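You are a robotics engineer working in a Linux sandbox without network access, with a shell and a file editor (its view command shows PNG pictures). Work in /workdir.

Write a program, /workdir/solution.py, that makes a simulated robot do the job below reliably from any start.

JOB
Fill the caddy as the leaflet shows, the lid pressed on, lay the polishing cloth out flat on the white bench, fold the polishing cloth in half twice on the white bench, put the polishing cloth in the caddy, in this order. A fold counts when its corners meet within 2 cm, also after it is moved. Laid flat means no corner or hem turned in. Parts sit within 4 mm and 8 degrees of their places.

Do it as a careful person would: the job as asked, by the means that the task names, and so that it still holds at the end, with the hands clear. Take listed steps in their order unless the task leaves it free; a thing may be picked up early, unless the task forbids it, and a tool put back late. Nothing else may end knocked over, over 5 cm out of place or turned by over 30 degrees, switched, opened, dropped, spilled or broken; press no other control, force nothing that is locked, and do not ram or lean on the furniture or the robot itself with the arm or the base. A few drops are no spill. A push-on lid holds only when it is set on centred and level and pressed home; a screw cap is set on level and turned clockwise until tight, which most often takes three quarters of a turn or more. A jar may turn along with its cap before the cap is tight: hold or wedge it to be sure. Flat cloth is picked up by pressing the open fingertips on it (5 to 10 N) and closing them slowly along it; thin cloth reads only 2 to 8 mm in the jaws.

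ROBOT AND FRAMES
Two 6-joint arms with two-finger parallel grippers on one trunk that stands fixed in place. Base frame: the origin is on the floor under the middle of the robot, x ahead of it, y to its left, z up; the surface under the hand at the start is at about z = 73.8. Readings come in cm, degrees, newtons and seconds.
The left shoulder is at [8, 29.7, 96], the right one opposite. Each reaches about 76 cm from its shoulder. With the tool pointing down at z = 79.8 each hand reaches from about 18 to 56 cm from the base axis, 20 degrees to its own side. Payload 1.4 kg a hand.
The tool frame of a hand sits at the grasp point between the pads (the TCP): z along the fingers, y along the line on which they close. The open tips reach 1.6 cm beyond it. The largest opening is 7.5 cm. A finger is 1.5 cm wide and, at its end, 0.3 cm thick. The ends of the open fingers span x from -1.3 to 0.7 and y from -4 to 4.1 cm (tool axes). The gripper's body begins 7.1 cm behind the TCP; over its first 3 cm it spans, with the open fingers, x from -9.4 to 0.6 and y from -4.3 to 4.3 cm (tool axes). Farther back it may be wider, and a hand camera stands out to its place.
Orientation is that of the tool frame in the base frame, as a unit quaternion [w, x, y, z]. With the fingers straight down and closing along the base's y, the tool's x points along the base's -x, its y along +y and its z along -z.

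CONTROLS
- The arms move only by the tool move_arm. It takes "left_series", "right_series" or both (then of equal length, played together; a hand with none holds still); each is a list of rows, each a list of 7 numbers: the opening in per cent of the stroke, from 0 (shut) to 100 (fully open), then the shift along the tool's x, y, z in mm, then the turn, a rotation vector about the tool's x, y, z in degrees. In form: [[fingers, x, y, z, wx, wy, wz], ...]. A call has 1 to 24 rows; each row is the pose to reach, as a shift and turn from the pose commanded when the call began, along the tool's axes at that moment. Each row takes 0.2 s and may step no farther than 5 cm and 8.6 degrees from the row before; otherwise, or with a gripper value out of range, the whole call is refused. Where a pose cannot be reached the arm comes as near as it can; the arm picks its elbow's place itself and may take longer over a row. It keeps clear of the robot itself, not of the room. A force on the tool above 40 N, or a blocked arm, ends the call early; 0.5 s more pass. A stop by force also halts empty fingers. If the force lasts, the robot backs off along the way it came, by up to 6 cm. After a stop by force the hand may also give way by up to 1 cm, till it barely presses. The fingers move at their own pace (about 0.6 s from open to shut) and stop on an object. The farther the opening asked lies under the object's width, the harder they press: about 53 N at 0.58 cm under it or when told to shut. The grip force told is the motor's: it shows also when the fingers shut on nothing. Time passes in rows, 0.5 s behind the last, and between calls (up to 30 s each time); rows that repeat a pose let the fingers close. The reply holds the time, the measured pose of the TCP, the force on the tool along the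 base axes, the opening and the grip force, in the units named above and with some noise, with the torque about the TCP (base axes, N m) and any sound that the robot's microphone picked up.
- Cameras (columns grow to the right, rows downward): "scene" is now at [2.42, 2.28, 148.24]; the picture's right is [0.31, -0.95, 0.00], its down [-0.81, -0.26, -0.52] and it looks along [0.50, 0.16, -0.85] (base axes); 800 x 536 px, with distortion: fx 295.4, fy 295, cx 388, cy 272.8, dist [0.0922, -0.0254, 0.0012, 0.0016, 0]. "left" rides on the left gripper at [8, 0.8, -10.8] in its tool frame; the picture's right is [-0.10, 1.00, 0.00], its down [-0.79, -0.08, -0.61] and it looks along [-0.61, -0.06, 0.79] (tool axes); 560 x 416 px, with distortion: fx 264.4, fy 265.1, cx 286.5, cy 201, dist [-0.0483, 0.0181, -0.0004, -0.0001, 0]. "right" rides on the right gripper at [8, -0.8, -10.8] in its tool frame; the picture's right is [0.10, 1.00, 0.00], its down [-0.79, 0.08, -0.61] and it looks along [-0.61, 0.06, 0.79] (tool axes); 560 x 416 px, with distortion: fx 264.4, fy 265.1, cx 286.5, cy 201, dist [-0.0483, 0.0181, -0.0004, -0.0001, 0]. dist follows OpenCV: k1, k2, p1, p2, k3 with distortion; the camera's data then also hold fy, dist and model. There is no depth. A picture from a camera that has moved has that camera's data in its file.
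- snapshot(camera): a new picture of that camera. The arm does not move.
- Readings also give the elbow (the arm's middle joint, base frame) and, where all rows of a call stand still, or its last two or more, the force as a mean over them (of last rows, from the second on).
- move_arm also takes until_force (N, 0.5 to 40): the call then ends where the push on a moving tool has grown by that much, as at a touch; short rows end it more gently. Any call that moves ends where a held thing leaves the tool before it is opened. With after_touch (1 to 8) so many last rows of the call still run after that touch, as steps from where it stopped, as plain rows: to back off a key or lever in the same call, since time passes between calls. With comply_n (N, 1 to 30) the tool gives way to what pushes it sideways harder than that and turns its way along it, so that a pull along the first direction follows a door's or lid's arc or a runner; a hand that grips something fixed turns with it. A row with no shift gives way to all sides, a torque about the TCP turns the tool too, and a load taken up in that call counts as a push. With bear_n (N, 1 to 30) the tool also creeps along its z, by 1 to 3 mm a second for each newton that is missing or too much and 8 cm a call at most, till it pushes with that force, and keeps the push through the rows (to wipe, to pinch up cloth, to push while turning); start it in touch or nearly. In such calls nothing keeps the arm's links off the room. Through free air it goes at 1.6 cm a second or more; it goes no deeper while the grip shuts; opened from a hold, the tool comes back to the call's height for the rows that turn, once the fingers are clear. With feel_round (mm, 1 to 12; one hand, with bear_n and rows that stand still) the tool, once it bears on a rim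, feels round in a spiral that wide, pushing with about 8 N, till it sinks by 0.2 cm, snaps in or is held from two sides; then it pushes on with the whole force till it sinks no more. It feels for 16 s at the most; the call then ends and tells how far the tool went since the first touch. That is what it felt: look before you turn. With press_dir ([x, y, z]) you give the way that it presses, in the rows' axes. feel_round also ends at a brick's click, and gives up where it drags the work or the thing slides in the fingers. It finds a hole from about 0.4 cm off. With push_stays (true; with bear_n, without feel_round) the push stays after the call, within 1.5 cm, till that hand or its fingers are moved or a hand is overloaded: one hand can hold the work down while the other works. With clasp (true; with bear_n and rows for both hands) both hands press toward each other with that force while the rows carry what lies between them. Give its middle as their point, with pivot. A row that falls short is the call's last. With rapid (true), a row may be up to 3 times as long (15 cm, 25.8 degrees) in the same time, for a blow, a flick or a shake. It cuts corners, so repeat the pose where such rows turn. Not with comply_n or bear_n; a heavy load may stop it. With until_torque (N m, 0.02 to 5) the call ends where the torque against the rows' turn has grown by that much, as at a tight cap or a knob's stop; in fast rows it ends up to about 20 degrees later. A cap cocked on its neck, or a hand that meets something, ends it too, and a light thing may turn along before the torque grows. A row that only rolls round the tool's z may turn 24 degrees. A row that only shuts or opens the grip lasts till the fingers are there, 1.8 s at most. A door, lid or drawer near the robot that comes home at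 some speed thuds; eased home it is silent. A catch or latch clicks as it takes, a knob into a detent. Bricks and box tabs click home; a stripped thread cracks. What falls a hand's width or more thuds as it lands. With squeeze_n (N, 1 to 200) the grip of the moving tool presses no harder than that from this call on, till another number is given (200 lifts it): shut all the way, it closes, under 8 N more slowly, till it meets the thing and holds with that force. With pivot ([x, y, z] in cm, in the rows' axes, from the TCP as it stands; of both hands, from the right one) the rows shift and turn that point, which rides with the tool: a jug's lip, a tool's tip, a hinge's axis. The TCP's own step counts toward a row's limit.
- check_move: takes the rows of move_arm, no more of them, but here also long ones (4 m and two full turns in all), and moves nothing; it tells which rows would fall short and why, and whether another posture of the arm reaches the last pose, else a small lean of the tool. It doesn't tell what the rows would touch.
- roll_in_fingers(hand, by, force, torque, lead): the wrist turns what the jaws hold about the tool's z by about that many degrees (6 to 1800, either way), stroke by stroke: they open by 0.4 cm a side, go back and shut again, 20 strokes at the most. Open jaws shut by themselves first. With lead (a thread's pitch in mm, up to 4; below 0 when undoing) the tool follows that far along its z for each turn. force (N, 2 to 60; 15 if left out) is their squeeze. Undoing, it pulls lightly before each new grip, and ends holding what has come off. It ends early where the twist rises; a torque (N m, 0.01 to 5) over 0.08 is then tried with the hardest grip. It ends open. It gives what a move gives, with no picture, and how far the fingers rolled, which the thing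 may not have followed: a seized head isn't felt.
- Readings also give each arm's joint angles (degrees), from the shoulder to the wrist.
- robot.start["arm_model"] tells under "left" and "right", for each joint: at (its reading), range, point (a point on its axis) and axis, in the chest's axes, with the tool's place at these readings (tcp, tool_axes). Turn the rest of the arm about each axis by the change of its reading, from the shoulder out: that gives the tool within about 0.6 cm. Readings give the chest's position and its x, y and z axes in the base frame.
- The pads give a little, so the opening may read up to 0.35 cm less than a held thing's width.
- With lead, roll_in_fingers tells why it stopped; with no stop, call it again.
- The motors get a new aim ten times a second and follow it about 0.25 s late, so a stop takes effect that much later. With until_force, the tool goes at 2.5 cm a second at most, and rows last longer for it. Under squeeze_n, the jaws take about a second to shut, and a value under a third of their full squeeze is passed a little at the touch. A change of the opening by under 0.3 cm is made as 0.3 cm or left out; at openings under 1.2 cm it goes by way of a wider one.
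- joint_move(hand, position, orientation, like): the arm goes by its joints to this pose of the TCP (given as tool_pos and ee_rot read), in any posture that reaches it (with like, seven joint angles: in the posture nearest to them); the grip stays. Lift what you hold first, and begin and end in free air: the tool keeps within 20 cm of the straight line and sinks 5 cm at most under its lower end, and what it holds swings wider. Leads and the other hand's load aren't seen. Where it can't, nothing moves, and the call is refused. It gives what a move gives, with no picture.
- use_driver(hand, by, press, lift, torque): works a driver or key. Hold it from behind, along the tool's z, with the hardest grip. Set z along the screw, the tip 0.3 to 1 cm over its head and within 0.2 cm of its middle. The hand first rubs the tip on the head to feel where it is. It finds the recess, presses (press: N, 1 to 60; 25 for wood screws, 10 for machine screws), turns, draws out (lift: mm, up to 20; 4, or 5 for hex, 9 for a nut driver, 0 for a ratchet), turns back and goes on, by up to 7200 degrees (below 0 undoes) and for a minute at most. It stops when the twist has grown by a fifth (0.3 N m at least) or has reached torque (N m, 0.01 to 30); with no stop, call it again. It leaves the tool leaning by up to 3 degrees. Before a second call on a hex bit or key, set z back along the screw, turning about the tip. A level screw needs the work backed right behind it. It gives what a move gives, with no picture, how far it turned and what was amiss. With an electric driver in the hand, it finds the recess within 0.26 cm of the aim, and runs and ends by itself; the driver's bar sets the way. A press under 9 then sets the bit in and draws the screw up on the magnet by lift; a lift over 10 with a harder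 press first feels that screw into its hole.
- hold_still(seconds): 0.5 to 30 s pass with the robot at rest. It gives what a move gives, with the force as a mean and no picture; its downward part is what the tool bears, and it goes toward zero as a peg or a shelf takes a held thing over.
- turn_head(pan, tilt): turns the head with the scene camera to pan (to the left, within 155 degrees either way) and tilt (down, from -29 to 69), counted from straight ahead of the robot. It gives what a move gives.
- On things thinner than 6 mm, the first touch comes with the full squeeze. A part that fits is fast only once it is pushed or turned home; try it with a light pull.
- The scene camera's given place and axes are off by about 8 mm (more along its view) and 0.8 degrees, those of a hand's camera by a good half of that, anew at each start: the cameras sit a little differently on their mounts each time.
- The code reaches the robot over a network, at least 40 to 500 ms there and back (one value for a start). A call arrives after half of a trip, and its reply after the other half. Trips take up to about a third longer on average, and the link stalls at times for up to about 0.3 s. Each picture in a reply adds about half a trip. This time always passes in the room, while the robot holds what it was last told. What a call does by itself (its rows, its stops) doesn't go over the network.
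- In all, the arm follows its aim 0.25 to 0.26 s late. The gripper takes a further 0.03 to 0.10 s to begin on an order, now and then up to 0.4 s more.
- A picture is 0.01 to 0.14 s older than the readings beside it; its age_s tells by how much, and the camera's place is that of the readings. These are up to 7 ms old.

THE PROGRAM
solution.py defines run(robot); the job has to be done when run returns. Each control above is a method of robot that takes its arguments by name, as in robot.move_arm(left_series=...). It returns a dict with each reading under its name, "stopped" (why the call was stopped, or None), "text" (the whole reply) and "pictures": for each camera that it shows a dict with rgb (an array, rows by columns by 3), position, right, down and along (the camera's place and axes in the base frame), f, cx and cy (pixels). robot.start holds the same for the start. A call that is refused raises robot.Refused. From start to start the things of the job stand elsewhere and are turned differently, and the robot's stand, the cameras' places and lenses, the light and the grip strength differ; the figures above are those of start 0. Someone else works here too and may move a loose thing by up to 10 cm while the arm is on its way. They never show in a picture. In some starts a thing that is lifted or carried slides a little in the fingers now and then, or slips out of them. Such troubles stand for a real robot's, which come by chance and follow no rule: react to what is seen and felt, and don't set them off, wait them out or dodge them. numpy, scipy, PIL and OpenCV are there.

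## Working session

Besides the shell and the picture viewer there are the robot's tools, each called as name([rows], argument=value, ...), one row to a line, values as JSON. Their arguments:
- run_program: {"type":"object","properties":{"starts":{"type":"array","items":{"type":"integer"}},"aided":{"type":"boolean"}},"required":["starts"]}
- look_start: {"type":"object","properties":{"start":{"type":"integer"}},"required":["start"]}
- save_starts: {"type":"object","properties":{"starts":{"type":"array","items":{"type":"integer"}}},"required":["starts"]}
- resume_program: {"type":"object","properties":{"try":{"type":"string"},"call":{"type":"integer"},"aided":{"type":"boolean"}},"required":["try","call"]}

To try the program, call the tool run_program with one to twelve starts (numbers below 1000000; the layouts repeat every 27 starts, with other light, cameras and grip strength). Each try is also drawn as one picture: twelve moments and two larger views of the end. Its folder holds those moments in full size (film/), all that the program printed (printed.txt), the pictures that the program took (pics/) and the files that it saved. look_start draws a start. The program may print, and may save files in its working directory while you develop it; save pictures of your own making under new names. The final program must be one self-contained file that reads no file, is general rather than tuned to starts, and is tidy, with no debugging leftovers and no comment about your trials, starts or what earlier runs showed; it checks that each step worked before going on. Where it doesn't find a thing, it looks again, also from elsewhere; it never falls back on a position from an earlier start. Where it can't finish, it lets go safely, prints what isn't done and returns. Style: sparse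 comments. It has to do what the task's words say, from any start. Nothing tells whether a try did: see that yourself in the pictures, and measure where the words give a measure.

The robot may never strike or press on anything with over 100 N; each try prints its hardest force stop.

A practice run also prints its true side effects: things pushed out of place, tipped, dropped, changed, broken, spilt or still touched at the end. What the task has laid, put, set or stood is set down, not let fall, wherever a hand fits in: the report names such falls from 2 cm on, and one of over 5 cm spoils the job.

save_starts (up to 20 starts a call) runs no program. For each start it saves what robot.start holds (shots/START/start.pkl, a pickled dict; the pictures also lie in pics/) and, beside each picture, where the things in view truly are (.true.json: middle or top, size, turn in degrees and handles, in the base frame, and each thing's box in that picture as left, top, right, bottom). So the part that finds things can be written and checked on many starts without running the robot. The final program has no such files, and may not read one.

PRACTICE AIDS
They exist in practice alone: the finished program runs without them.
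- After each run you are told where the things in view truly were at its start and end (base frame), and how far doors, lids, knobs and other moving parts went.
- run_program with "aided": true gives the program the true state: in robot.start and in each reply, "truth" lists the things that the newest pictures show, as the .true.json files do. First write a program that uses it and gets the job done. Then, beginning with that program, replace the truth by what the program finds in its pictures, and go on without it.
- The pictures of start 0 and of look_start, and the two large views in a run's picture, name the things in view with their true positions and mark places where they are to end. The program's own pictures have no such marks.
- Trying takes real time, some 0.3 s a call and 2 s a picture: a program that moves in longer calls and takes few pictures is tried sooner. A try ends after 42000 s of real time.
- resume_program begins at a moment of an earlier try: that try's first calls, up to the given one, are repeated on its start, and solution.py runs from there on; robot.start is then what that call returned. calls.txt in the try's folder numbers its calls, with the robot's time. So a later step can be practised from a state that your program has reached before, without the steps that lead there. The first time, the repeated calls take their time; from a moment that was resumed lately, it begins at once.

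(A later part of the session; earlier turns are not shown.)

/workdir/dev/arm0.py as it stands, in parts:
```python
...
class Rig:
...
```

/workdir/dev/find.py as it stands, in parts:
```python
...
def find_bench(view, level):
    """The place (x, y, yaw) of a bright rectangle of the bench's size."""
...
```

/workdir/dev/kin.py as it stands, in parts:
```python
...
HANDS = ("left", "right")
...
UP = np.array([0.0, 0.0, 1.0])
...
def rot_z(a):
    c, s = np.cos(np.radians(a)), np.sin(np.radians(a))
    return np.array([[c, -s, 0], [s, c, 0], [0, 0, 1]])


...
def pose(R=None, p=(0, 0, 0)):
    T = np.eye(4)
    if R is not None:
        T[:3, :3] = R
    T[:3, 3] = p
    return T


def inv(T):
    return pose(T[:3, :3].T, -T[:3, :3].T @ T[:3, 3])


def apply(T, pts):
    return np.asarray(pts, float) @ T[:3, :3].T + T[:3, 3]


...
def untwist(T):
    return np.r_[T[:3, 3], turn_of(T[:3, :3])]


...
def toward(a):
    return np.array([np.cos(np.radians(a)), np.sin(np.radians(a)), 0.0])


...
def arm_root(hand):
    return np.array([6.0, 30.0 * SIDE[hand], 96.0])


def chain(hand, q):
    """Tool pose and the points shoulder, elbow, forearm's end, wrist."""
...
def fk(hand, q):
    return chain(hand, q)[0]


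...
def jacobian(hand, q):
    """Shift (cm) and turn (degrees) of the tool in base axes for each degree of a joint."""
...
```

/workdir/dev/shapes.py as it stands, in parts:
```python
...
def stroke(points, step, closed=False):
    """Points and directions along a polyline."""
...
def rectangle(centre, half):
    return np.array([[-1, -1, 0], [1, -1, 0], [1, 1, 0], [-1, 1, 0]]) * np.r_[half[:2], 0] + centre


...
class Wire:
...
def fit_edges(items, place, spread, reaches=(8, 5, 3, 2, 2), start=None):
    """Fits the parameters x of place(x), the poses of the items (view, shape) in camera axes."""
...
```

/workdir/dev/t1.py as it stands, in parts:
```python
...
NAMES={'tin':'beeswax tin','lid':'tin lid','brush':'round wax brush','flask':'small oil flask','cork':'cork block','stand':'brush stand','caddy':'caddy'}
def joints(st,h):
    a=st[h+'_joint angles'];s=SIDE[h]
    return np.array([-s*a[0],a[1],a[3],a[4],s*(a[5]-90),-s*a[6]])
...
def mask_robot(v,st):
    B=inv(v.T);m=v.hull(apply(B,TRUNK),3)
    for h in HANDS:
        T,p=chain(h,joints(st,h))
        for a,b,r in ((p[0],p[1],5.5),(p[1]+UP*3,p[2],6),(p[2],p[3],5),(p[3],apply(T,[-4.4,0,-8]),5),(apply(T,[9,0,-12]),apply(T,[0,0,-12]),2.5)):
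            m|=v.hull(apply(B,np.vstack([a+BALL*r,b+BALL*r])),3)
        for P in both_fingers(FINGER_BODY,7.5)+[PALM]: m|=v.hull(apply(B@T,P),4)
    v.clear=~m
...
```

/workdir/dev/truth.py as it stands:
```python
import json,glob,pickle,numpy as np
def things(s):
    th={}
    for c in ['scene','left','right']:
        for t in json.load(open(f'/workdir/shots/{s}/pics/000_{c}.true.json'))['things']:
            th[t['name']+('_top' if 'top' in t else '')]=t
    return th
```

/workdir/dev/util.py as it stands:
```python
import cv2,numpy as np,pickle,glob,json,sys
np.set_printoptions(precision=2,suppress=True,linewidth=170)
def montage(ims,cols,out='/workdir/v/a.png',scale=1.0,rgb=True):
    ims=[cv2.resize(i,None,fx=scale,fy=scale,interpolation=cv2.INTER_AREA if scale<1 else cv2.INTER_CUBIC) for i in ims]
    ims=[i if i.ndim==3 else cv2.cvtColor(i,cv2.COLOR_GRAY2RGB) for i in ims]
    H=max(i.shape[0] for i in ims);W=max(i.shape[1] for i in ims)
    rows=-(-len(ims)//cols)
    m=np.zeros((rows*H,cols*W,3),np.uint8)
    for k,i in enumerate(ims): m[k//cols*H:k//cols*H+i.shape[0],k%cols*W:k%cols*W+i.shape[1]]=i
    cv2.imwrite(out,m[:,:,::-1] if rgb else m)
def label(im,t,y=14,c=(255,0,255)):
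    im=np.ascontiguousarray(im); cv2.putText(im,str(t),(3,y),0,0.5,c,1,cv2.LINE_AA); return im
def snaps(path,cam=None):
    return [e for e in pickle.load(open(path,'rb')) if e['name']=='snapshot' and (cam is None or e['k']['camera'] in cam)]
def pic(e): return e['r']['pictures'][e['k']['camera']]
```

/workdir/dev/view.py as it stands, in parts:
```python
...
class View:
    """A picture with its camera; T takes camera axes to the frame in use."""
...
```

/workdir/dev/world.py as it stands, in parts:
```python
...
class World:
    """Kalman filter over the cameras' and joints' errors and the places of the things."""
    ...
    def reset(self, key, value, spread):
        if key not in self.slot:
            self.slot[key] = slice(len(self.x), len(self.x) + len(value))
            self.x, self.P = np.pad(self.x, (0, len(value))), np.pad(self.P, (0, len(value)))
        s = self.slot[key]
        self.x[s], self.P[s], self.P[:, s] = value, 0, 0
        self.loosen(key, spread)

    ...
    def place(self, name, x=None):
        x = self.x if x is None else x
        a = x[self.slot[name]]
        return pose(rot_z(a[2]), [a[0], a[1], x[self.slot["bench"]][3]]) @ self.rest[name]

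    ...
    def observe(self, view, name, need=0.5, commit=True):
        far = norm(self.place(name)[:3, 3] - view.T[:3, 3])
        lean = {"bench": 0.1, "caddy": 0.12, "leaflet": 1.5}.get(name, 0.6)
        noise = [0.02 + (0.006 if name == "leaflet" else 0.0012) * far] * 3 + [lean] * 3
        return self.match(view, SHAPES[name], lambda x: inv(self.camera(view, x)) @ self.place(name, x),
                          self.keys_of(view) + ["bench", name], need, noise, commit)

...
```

```bash
cd /workdir && head -c 900 runs/007_start26/printed.txt; head -8 runs/007_start26/calls.txt | cut -c1-200; cat > dev/t3.py <<'E'
import sys; sys.path.insert(0,'/workdir/dev')
from t1 import *
def lever(h,q):
    T,(s,e,f,w)=chain(h,q);d=toward(q[0]);g=apply(T,[-3.5,0,-10])
    J=jacobian(h,q)[3:]
    pts=[(s+e)/2,e,(e+f)/2,f,w,g];m=[.3,.9,.3,.45,.45,.9];first=[1,1,2,2,3,5]
    at=[arm_root(h),s,e,f,w,w]
    return np.array([sum(mi*J[:,j]@np.cross(p-at[j],-UP) for p,mi,k in zip(pts,m,first) if k>=j) for j in range(6)])/10
allD=[]
for s in (17,23,18):
    D=np.load(f'runs/007_start{s}/sag.npy')
    for i,h in enumerate(HANDS):
        c,d,q=D[:,i,0],D[:,i,1],D[:,i,2];X=np.array([lever(h,x) for x in q]);out=''
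        for j in range(6):
            ok=(abs(d[:,j])>2.5)&(np.arange(len(d))%3>0);A=np.c_[X[ok,j],np.sign(d[ok,j]),np.ones(ok.sum())]
            k=np.linalg.lstsq(A,(q-c)[ok,j],rcond=None)[0]
            o2=(abs(d[:,j])>2.5)&(np.arange(len(d))%3==0);r2=((q-c)[o2,j]-X[o2,j]*k[0]-k[2])*np.sign(d[o2,j])
            out+=' | %.2f %.2f %.2f s%.2f (%.2f %.2f)'%(*k,np.std(A@k-(q-c)[ok,j]),r2.mean(),r2.std())
        print(s,h[0],out)
ims=[label(pic(snaps(f'runs/007_start{s}/log.pkl')[0])['rgb'].copy(),s) for s in (17,26,23,18)]
montage(ims,2,scale=.8)
E
python dev/t3.py
```

```text
sync refused it found no way there; nothing moved
sync refused it found no way there; nothing moved
STOPPED None ["left hand out of reach, approached as far as the arm canrow 1 (row 1: the arm would meet the robot's body; short by 2.6 cm and 0.0 degrees)", "right hand out of reach, approached as far as the arm canrow 1 (row 1: the arm would meet the robot's body; short by 2.5 cm and 0.0 degrees)"]
sync refused it found no way there; nothing moved
sync refused it found no way there; nothing moved
STOPPED None ["left hand out of reach, approached as far as the arm canrow 1 (row 1: the arm would meet the robot's body; short by 4.4 cm and 5.0 degrees)", "right hand out of reach, approached as far as the arm canrow 1 (row 1: the arm would meet the robot's body; short by 3.9 cm and 8.0 degrees)"]
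sync refused it found no way there; nothing moved
sync refused it found no way there; nothing move1 1.4 s move_arm
2 3.0 s move_arm
3 3.7 s snapshot
4 4.8 s move_arm
5 6.3 s move_arm
6 7.8 s move_arm
7 8.8 s move_arm
8 10.4 s move_arm
17 l  | 0.00 -0.30 -0.02 s0.09 (-0.32 0.10) | 0.02 -0.89 -0.10 s0.26 (-0.83 0.31) | -0.34 -0.57 1.98 s0.26 (-0.57 0.27) | 0.27 -0.54 -0.22 s0.21 (-0.42 0.24) | 0.12 -0.47 0.01 s0.14 (-0.53 0.18) | -8.52 -0.48 -0.01 s0.13 (-0.41 0.17)
17 r  | 0.00 -0.24 0.03 s0.14 (-0.24 0.12) | -0.00 -0.68 0.09 s0.30 (-0.68 0.27) | -0.03 -0.51 0.28 s0.35 (-0.66 0.33) | 0.21 -0.54 -0.07 s0.26 (-0.62 0.18) | 0.05 -0.56 0.02 s0.14 (-0.63 0.20) | 10.02 -0.27 0.03 s0.17 (-0.28 0.20)
23 l  | 0.00 -0.24 0.02 s0.15 (-0.29 0.18) | 0.03 -0.85 -0.13 s0.36 (-0.83 0.37) | 0.17 -0.52 -0.75 s0.51 (-0.63 0.35) | -0.02 -0.44 -0.00 s0.36 (-0.43 0.30) | 0.14 -0.44 -0.01 s0.15 (-0.55 0.15) | -27.37 -0.42 0.02 s0.16 (-0.52 0.17)
23 r  | 0.00 -0.26 0.02 s0.14 (-0.21 0.11) | -0.01 -0.78 0.09 s0.38 (-0.75 0.24) | 0.15 -0.53 -0.54 s0.47 (-0.58 0.43) | 0.06 -0.43 -0.15 s0.39 (-0.46 0.30) | -0.02 -0.51 -0.00 s0.14 (-0.55 0.15) | 15.16 -0.37 -0.03 s0.20 (-0.36 0.17)
18 l  | 0.00 -0.24 0.01 s0.20 (-0.24 0.21) | 0.02 -0.82 -0.12 s0.33 (-0.74 0.31) | -0.08 -0.41 0.65 s0.50 (-0.58 0.35) | 0.26 -0.56 -0.17 s0.32 (-0.70 0.25) | 0.56 -0.38 0.01 s0.17 (-0.49 0.14) | 6.25 -0.32 0.03 s0.20 (-0.41 0.21)
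18 r  | 0.00 -0.26 0.05 s0.18 (-0.26 0.12) | 0.02 -0.84 0.09 s0.28 (-0.77 0.28) | 0.09 -0.44 -0.48 s0.34 (-0.59 0.27) | 0.19 -0.48 -0.08 s0.31 (-0.54 0.30) | -0.15 -0.56 0.03 s0.16 (-0.59 0.16) | -8.37 -0.42 0.04 s0.21 (-0.45 0.15)
```

View /workdir/v/a.png

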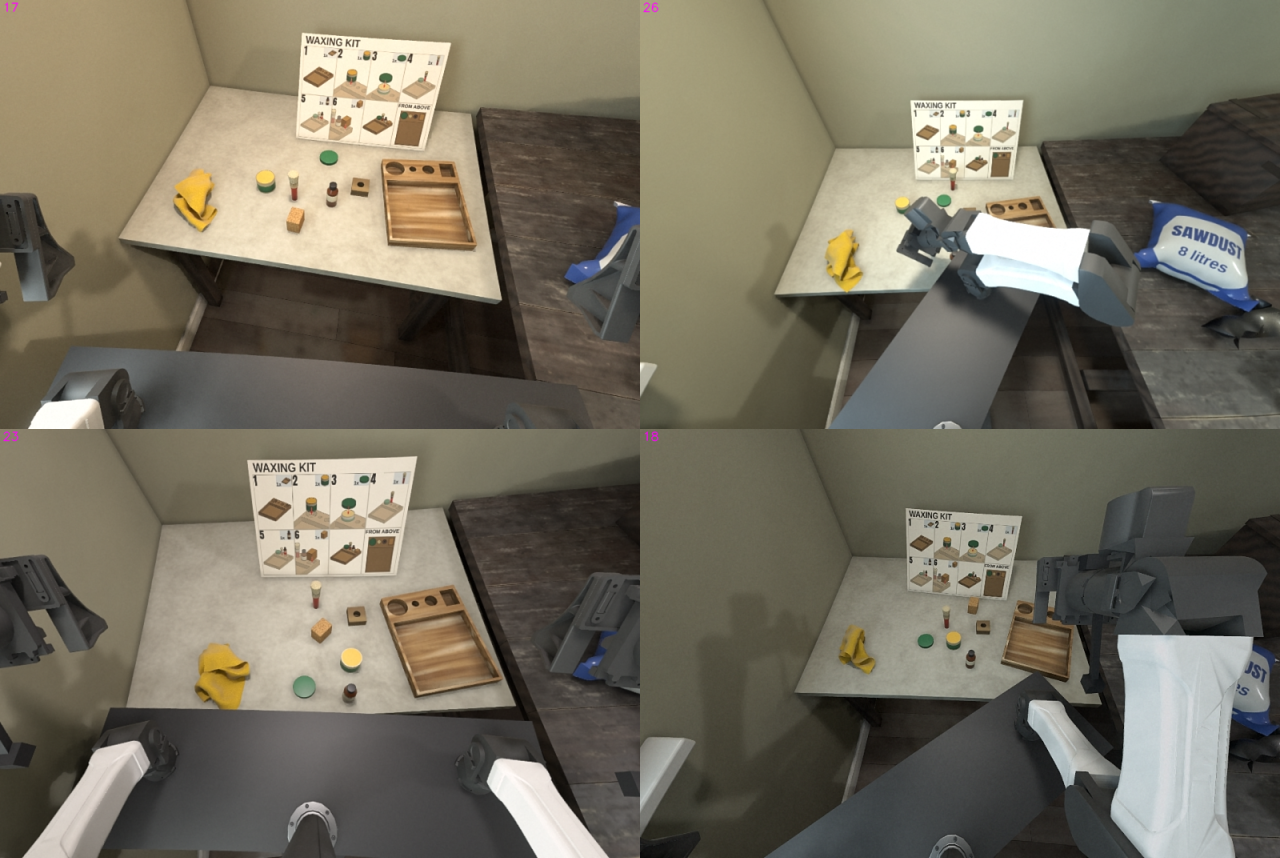

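```bash
cd /workdir && python - <<'E'
import sys; sys.path.insert(0,'/workdir/dev')
from t1 import *
for s in (26,53,2,18,12):
    d=pickle.load(open(f'shots/{s}/start.pkl','rb'))
    for h in HANDS: print(s,h,joints(d,h),d[h+'_tool_pos'],d[h+'_finger_gap'],d['head pan, tilt'],np.round(d['pictures']['scene']['position'],1))
print(d.keys())
print([(j['range']) for j in d['arm_model']['left']['joints']] if 'joints' in d['arm_model']['left'] else d['arm_model']['left'])
E
cat > dev/e3.py <<'E'
def run(robot):
    r = Rig(robot)
    h='right'
    q0=r.q(h)
    for d in ([0,5,0,0,0,0],[0,0,-5,0,0,0],[0,0,0,-8,0,0],[0,4,-6,0,0,0],[0,4,-6,-5,0,0],[0,20,-40,-5,0,0]):
        t=untwist(inv(r.aim[h])@fk(h,q0+d))
        a=robot.check_move(right_series=[[100.,*(t[:3]*10).tolist(),*t[3:].tolist()]])
        print(d,{k:v for k,v in a.items() if k not in('truth','text','pictures')})
E
cat dev/kin.py dev/arm0.py dev/e3.py > solution.py
```

```text
26 left [ -0.  -52.1 163.7  29.1   0.9  15. ] [24.08, 31.41, 87.5] 7.5 [-56.4, 53.4] [ -0.2  -6.7 148.9]
26 right [ -0.5 -51.8 163.5  28.7   0.8 -15.1] [24.27, -31.06, 87.61] 7.5 [-56.4, 53.4] [ -0.2  -6.7 148.9]
53 left [-49.5  27.5  73.2  78.6  -0.6 -49.2] [27.24, -0.23, 96.77] 7.5 [-52.6, 57.7] [ -0.1  -6.  148.4]
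53 right [-58.8   2.  106.   71.4  -0.6 -58.5] [16.11, -54.29, 96.49] 7.5 [-52.6, 57.7] [ -0.1  -6.  148.4]
2 left [-51.2  30.8  69.9  78.2  -0.7 -51.1] [27.23, -2.22, 96.02] 7.51 [-22.7, 61.9] [  1.8  -2.7 147.8]
2 right [-11.1  -7.9 111.1  76.3   0.6 -12. ] [24.97, -34.46, 98.33] 7.51 [-22.7, 61.9] [  1.8  -2.7 147.8]
18 left [-53.7  36.3  58.1  84.5  -0.6 -53.4] [26.94, -4.71, 97.36] 7.51 [-33.8, 56.3] [  1.8  -4.3 148.5]
18 right [-19.6   1.3 105.5  72.6   0.3 -19.3] [28.06, -39.26, 97.0] 7.51 [-33.8, 56.3] [  1.8  -4.3 148.5]
12 left [-17.7  15.4  89.7  74.2   0.5 -17.6] [34.57, 19.66, 96.8] 7.49 [8.5, 56.2] [  3.    1.1 148.6]
12 right [-27.2   5.6  95.6  78.6  -1.1 -26.9] [28.0, -43.89, 99.39] 7.49 [8.5, 56.2] [  3.    1.1 148.6]
dict_keys(['stopped', 'text', 'clock', 'left_tool_pos', 'left_ee_rot', 'left_wrist_force', 'left_wrist_torque', 'left_finger_gap', 'left_finger_force', 'left_joint angles', 'left_elbow', 'right_tool_pos', 'right_ee_rot', 'right_wrist_force', 'right_wrist_torque', 'right_finger_gap', 'right_finger_force', 'right_joint angles', 'right_elbow', 'chest position', 'chest axes', 'head pan, tilt', 'pictures', 'arm_model'])
{'at': [17.65, 15.36, 0.0, 89.66, 74.17, 90.54, 17.58], 'range': [[-148.0, 173.0], [-88.0, 118.0], [0.0, 0.0], [2.0, 175.0], [-88.0, 88.0], [2.0, 178.0], [-118.0, 118.0]], 'point': [[6.0, 30.0, -4.09], [7.91, 29.39, 0.0], [7.91, 29.39, 0.0], [14.57, 27.27, 25.46], [38.6, 19.62, 24.9], [42.46, 18.4, 17.56], [38.76, 19.61, 13.97]], 'axis': [[0.0, 0.0, -1.0], [0.3032, 0.9529, 0.0], [0.0, 0.0, 0.0], [0.3032, 0.9529, 0.0], [0.3032, 0.9529, 0.0], [0.9528, -0.3032, 0.0141], [-0.0163, -0.0047, 0.9999]], 'slides': [False, False, False, False, False, False, False], 'tcp': [34.57, 19.68, 0.8], 'tool_axes': [[-0.9999, 0.0012, -0.0163], [0.0012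, 1.0, 0.0048], [0.0163, 0.0047, -0.9999]]}
```

run_program(starts=[26], aided=true)

```text
start 26: the program ran to its end; ended at 2 s after 6 calls; force stops 0; side effects: none; picture: runs/008_start26/film.png
truly, at the start (base frame, cm): caddy middle [3.4, -59.9, 76.1], turned -136.0 degrees; beeswax tin middle [47.2, -44.2, 76.8], turned -123.0 degrees; round wax brush middle [37.4, -64.0, 80.1], turned -67.0 degrees; small oil flask middle [17.8, -36.0, 78.8], turned 113.0 degrees; cork block middle [34.4, -42.5, 77.0], turned 29.0 degrees; tin lid middle [36.6, -56.4, 75.2], turned -136.0 degrees; polishing cloth middle [49.6, -17.1, 77.2], its own corners [[49.1, -22.8, 74.7], [57.4, -24.6, 75.8], [53.0, -13.2, 77.4], [39.8, -9.6, 74.7]], 19% lying open; white bench top [38.7, -53.9, 74.6], turned -144.0 degrees; brush stand middle [24.1, -55.9, 75.8], turned -144.0 degrees
truly, at the end (base frame, cm): caddy middle [3.4, -59.9, 76.1], turned -136.0 degrees; beeswax tin middle [47.2, -44.2, 76.8], turned -123.0 degrees; round wax brush middle [37.4, -64.0, 80.1], turned -67.0 degrees; small oil flask middle [17.8, -36.0, 78.8], turned 113.0 degrees; cork block middle [34.4, -42.5, 77.0], turned 29.0 degrees; tin lid middle [36.6, -56.4, 75.2], turned -136.0 degrees; polishing cloth middle [49.6, -17.1, 77.2], its own corners [[49.1, -22.8, 74.7], [57.4, -24.6, 75.8], [53.0, -13.2, 77.4], [39.8, -9.6, 74.7]], 19% lying open; white bench top [38.7, -53.9, 74.6], turned -144.0 degrees; brush stand middle [24.1, -55.9, 75.8], turned -144.0 degrees
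[0, 5, 0, 0, 0, 0] {'stopped': None, 'right hand would fall short': "row 1 (row 1: the arm would meet the robot's body; short by 1.1 cm and 3.0 degrees; another posture of the arm reaches the last pose)"}
[0, 0, -5, 0, 0, 0] {'stopped': None, 'right hand would fall short': "row 1 (row 1: the arm would meet the robot's body; short by 3.9 cm and 5.0 degrees; no clear posture reaches the last pose from here; it does with the tool turned by [-3.0, 15.0, -3.0] degrees about the base axes)"}
[0, 0, 0, -8, 0, 0] {'stopped': None, 'every row is in reach': ''}
[0, 4, -6, 0, 0, 0] {'stopped': None, 'right hand would fall short': "row 1 (row 1: the arm would meet the robot's body; short by 3.4 cm and 2.0 degrees; no clear posture reaches the last pose from here; it does with the tool turned by [-3.0, 15.0, -2.0] degrees about the base axes)"}
[0, 4, -6, -5, 0, 0] {'stopped': None, 'right hand would fall short': "row 1 (row 1: the arm would meet the robot's body; short by 5.5 cm and 8.0 degrees; another posture of the arm reaches the last pose)"}
[0, 20, -40, -5, 0, 0] {'stopped': None, 'right hand would fall short': "row 1 (row 1: the arm would meet the robot's body; short by 26.3 cm and 25.0 degrees; another posture of the arm reaches the last pose)"}
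```

```bash
cd /workdir && df -h . | tail -1; ls runs/006_start3/pics | head -40 | tr '\n' ' '; du -sh runs; python - <<'E'
import sys; sys.path.insert(0,'/workdir/dev')
from t1 import *
S=snaps('runs/006_start3/log.pkl');F=sorted(glob.glob('runs/006_start3/pics/*.png')+glob.glob('runs/006_start3/pics/*.jpg'))
print(len(S),len(F),np.abs(cv2.imread(F[-1])[:,:,::-1].astype(int)-pic(S[-1])['rgb']).max())
L=pickle.load(open('runs/006_start3/log.pkl','rb'));print([e for e in L if e['name']=='move_arm'][-1]['r'].keys())
for f in sorted(glob.glob('runs/00[57]*/log.pkl')):
    e=snaps(f,'scene')[0];v=View(pic(e));v.hand=None;mask_robot(v,e['state']);w=World({})
    b=find_bench(v,74);w.reset('bench',b+[74],[1.5,1.5,1.5,1]);w.rest['bench']=np.eye(4)
    sup=w.observe(v,'bench');tb=e['truth']['white bench_top']
    print(f,'%.2f'%sup,w.x[w.slot['bench']]-[*tb['top'][:2],tb['yaw']+90,tb['top'][2]])
print(pickle.load(open('shots/3/start.pkl','rb'))['text'][:300])
E
```

```text
/dev/vda        252G  1.9G   80G   3% /
000_left.json 000_left.png 000_right.json 000_right.png 000_scene.json 000_scene.png 006_left.json 006_left.png 007_right.json 007_right.png 009_left.json 009_left.png 010_right.json 010_right.png 012_left.json 012_left.png 014_right.json 014_right.png 016_left.json 016_left.png 017_right.json 017_right.png 067_scene.json 067_scene.png 073_left.json 073_left.png 081_left.json 081_left.png 084_left.json 084_left.png 086_left.json 086_left.png 090_scene.json 090_scene.png 091_right.json 091_right.png 092_left.json 092_left.png 213M	runs
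16 19 0
dict_keys(['stopped', 'text', 'clock', 'left_tool_pos', 'left_ee_rot', 'left_wrist_force', 'left_wrist_torque', 'left_finger_gap', 'left_finger_force', 'left_joint angles', 'left_elbow', 'right_tool_pos', 'right_ee_rot', 'right_wrist_force', 'right_wrist_torque', 'right_finger_gap', 'right_finger_force', 'right_joint angles', 'right_elbow', "right joints allow a turn about the tool's z of", 'chest position', 'chest axes', 'head pan, tilt', 'truth', 'pictures'])
runs/005_start0/log.pkl 0.84 [-2.35 -0.66  0.06  0.48]
runs/005_start1/log.pkl 0.85 [-0.58 -0.16 -0.37  1.25]
runs/005_start3/log.pkl 0.85 [-1.01 -0.2   0.27  2.74]
runs/005_start5/log.pkl 0.80 [-2.55 -1.19  0.13  0.76]
runs/007_start17/log.pkl 0.86 [-3.27 -0.67 -0.43  1.89]
runs/007_start18/log.pkl 0.82 [-1.58  0.4  -0.19  0.73]
runs/007_start23/log.pkl 0.79 [-0.3  -0.47  0.18  0.17]
runs/007_start26/log.pkl 0.85 [-1.26  0.12 -1.01  0.98]
clock: 0.0
left_tool_pos: [30.35, 13.55, 101.91]
left_ee_rot: [0.001, 0.003, 1.0, -0.007]
left_wrist_force: [0.8, -0.3, -0.3]
left_wrist_torque: [-0.01, 0.03, -0.04]
left_finger_gap: 7.49
left_finger_force: 0.1
left_joint angles: [29.5, 13.3, 0.0, 80.8, 85.4, 89.3, 29.2]
left_elbow: [12.99, 26.01, 1
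```

```bash
cd /workdir && python - <<'E'
import sys; sys.path.insert(0,'/workdir/dev')
from t1 import *
for f in sorted(glob.glob('runs/00[57]*/log.pkl')):
    e=snaps(f,'scene')[0];v=View(pic(e));v.hand=None;mask_robot(v,e['state']);w=World({})
    th=e['truth'];tb=th['white bench_top']
    w.reset('bench',[*tb['top'][:2],tb['yaw']+90,tb['top'][2]],[.03,.03,.3,.03]);w.rest['bench']=np.eye(4)
    for n in ['caddy','tin','lid','cork','flask','brush']:
        N=NAMES[n];w.put(n,pose(rot_z(th[N]['yaw']),[*th[N]['centre'][:2],w.level]),(.05,.05,.3));w.observe(v,n)
    R=rectangle([0,0,0],BENCH_HALF);out=[]
    for i,d in enumerate(([0,-1,0],[1,0,0],[0,1,0],[-1,0,0])):
        W=Wire([stroke([R[i],R[(i+1)%4]],1.)])
        ft=fit_edges([(v,W)],lambda x:[inv(v.T)@w.place('bench')@pose(rot_z(x[1]),np.array(d)*x[0])],[3,1],(5,3,2,2))
        out+=[ft.x[0],ft.support[0]]
    lf=th.get('leaflet')
    print(f[5:16],tb['size'],np.array(out), lf and (apply(inv(w.place('bench')),lf['centre']),lf['yaw']-tb['yaw']))
E
```

```text
005_start0/ [94.5, 67.8] [1.1  1.   1.06 0.57 0.89 1.   1.05 1.  ] None
005_start1/ [94.5, 67.8] [1.03 1.   0.78 0.57 0.71 0.99 0.98 1.  ] None
005_start3/ [94.5, 67.8] [1.06 1.   0.79 0.55 0.84 1.   0.08 0.41] None
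005_start5/ [94.5, 67.8] [0.95 0.98 0.83 0.56 1.11 0.9  1.06 1.  ] None
007_start17 [94.5, 67.8] [1.13 1.   0.72 0.62 0.83 1.   1.09 1.  ] None
007_start18 [94.5, 67.8] [0.   0.   0.88 0.55 0.97 1.   1.1  1.  ] None
007_start23 [94.5, 67.8] [1.02 1.   0.67 0.52 0.58 1.   0.94 0.97] (array([18.06, -7.03, 13.2 ]), -4.0)
007_start26 [94.5, 67.8] [1.08 1.   0.71 0.62 0.68 1.   0.97 0.96] None
```

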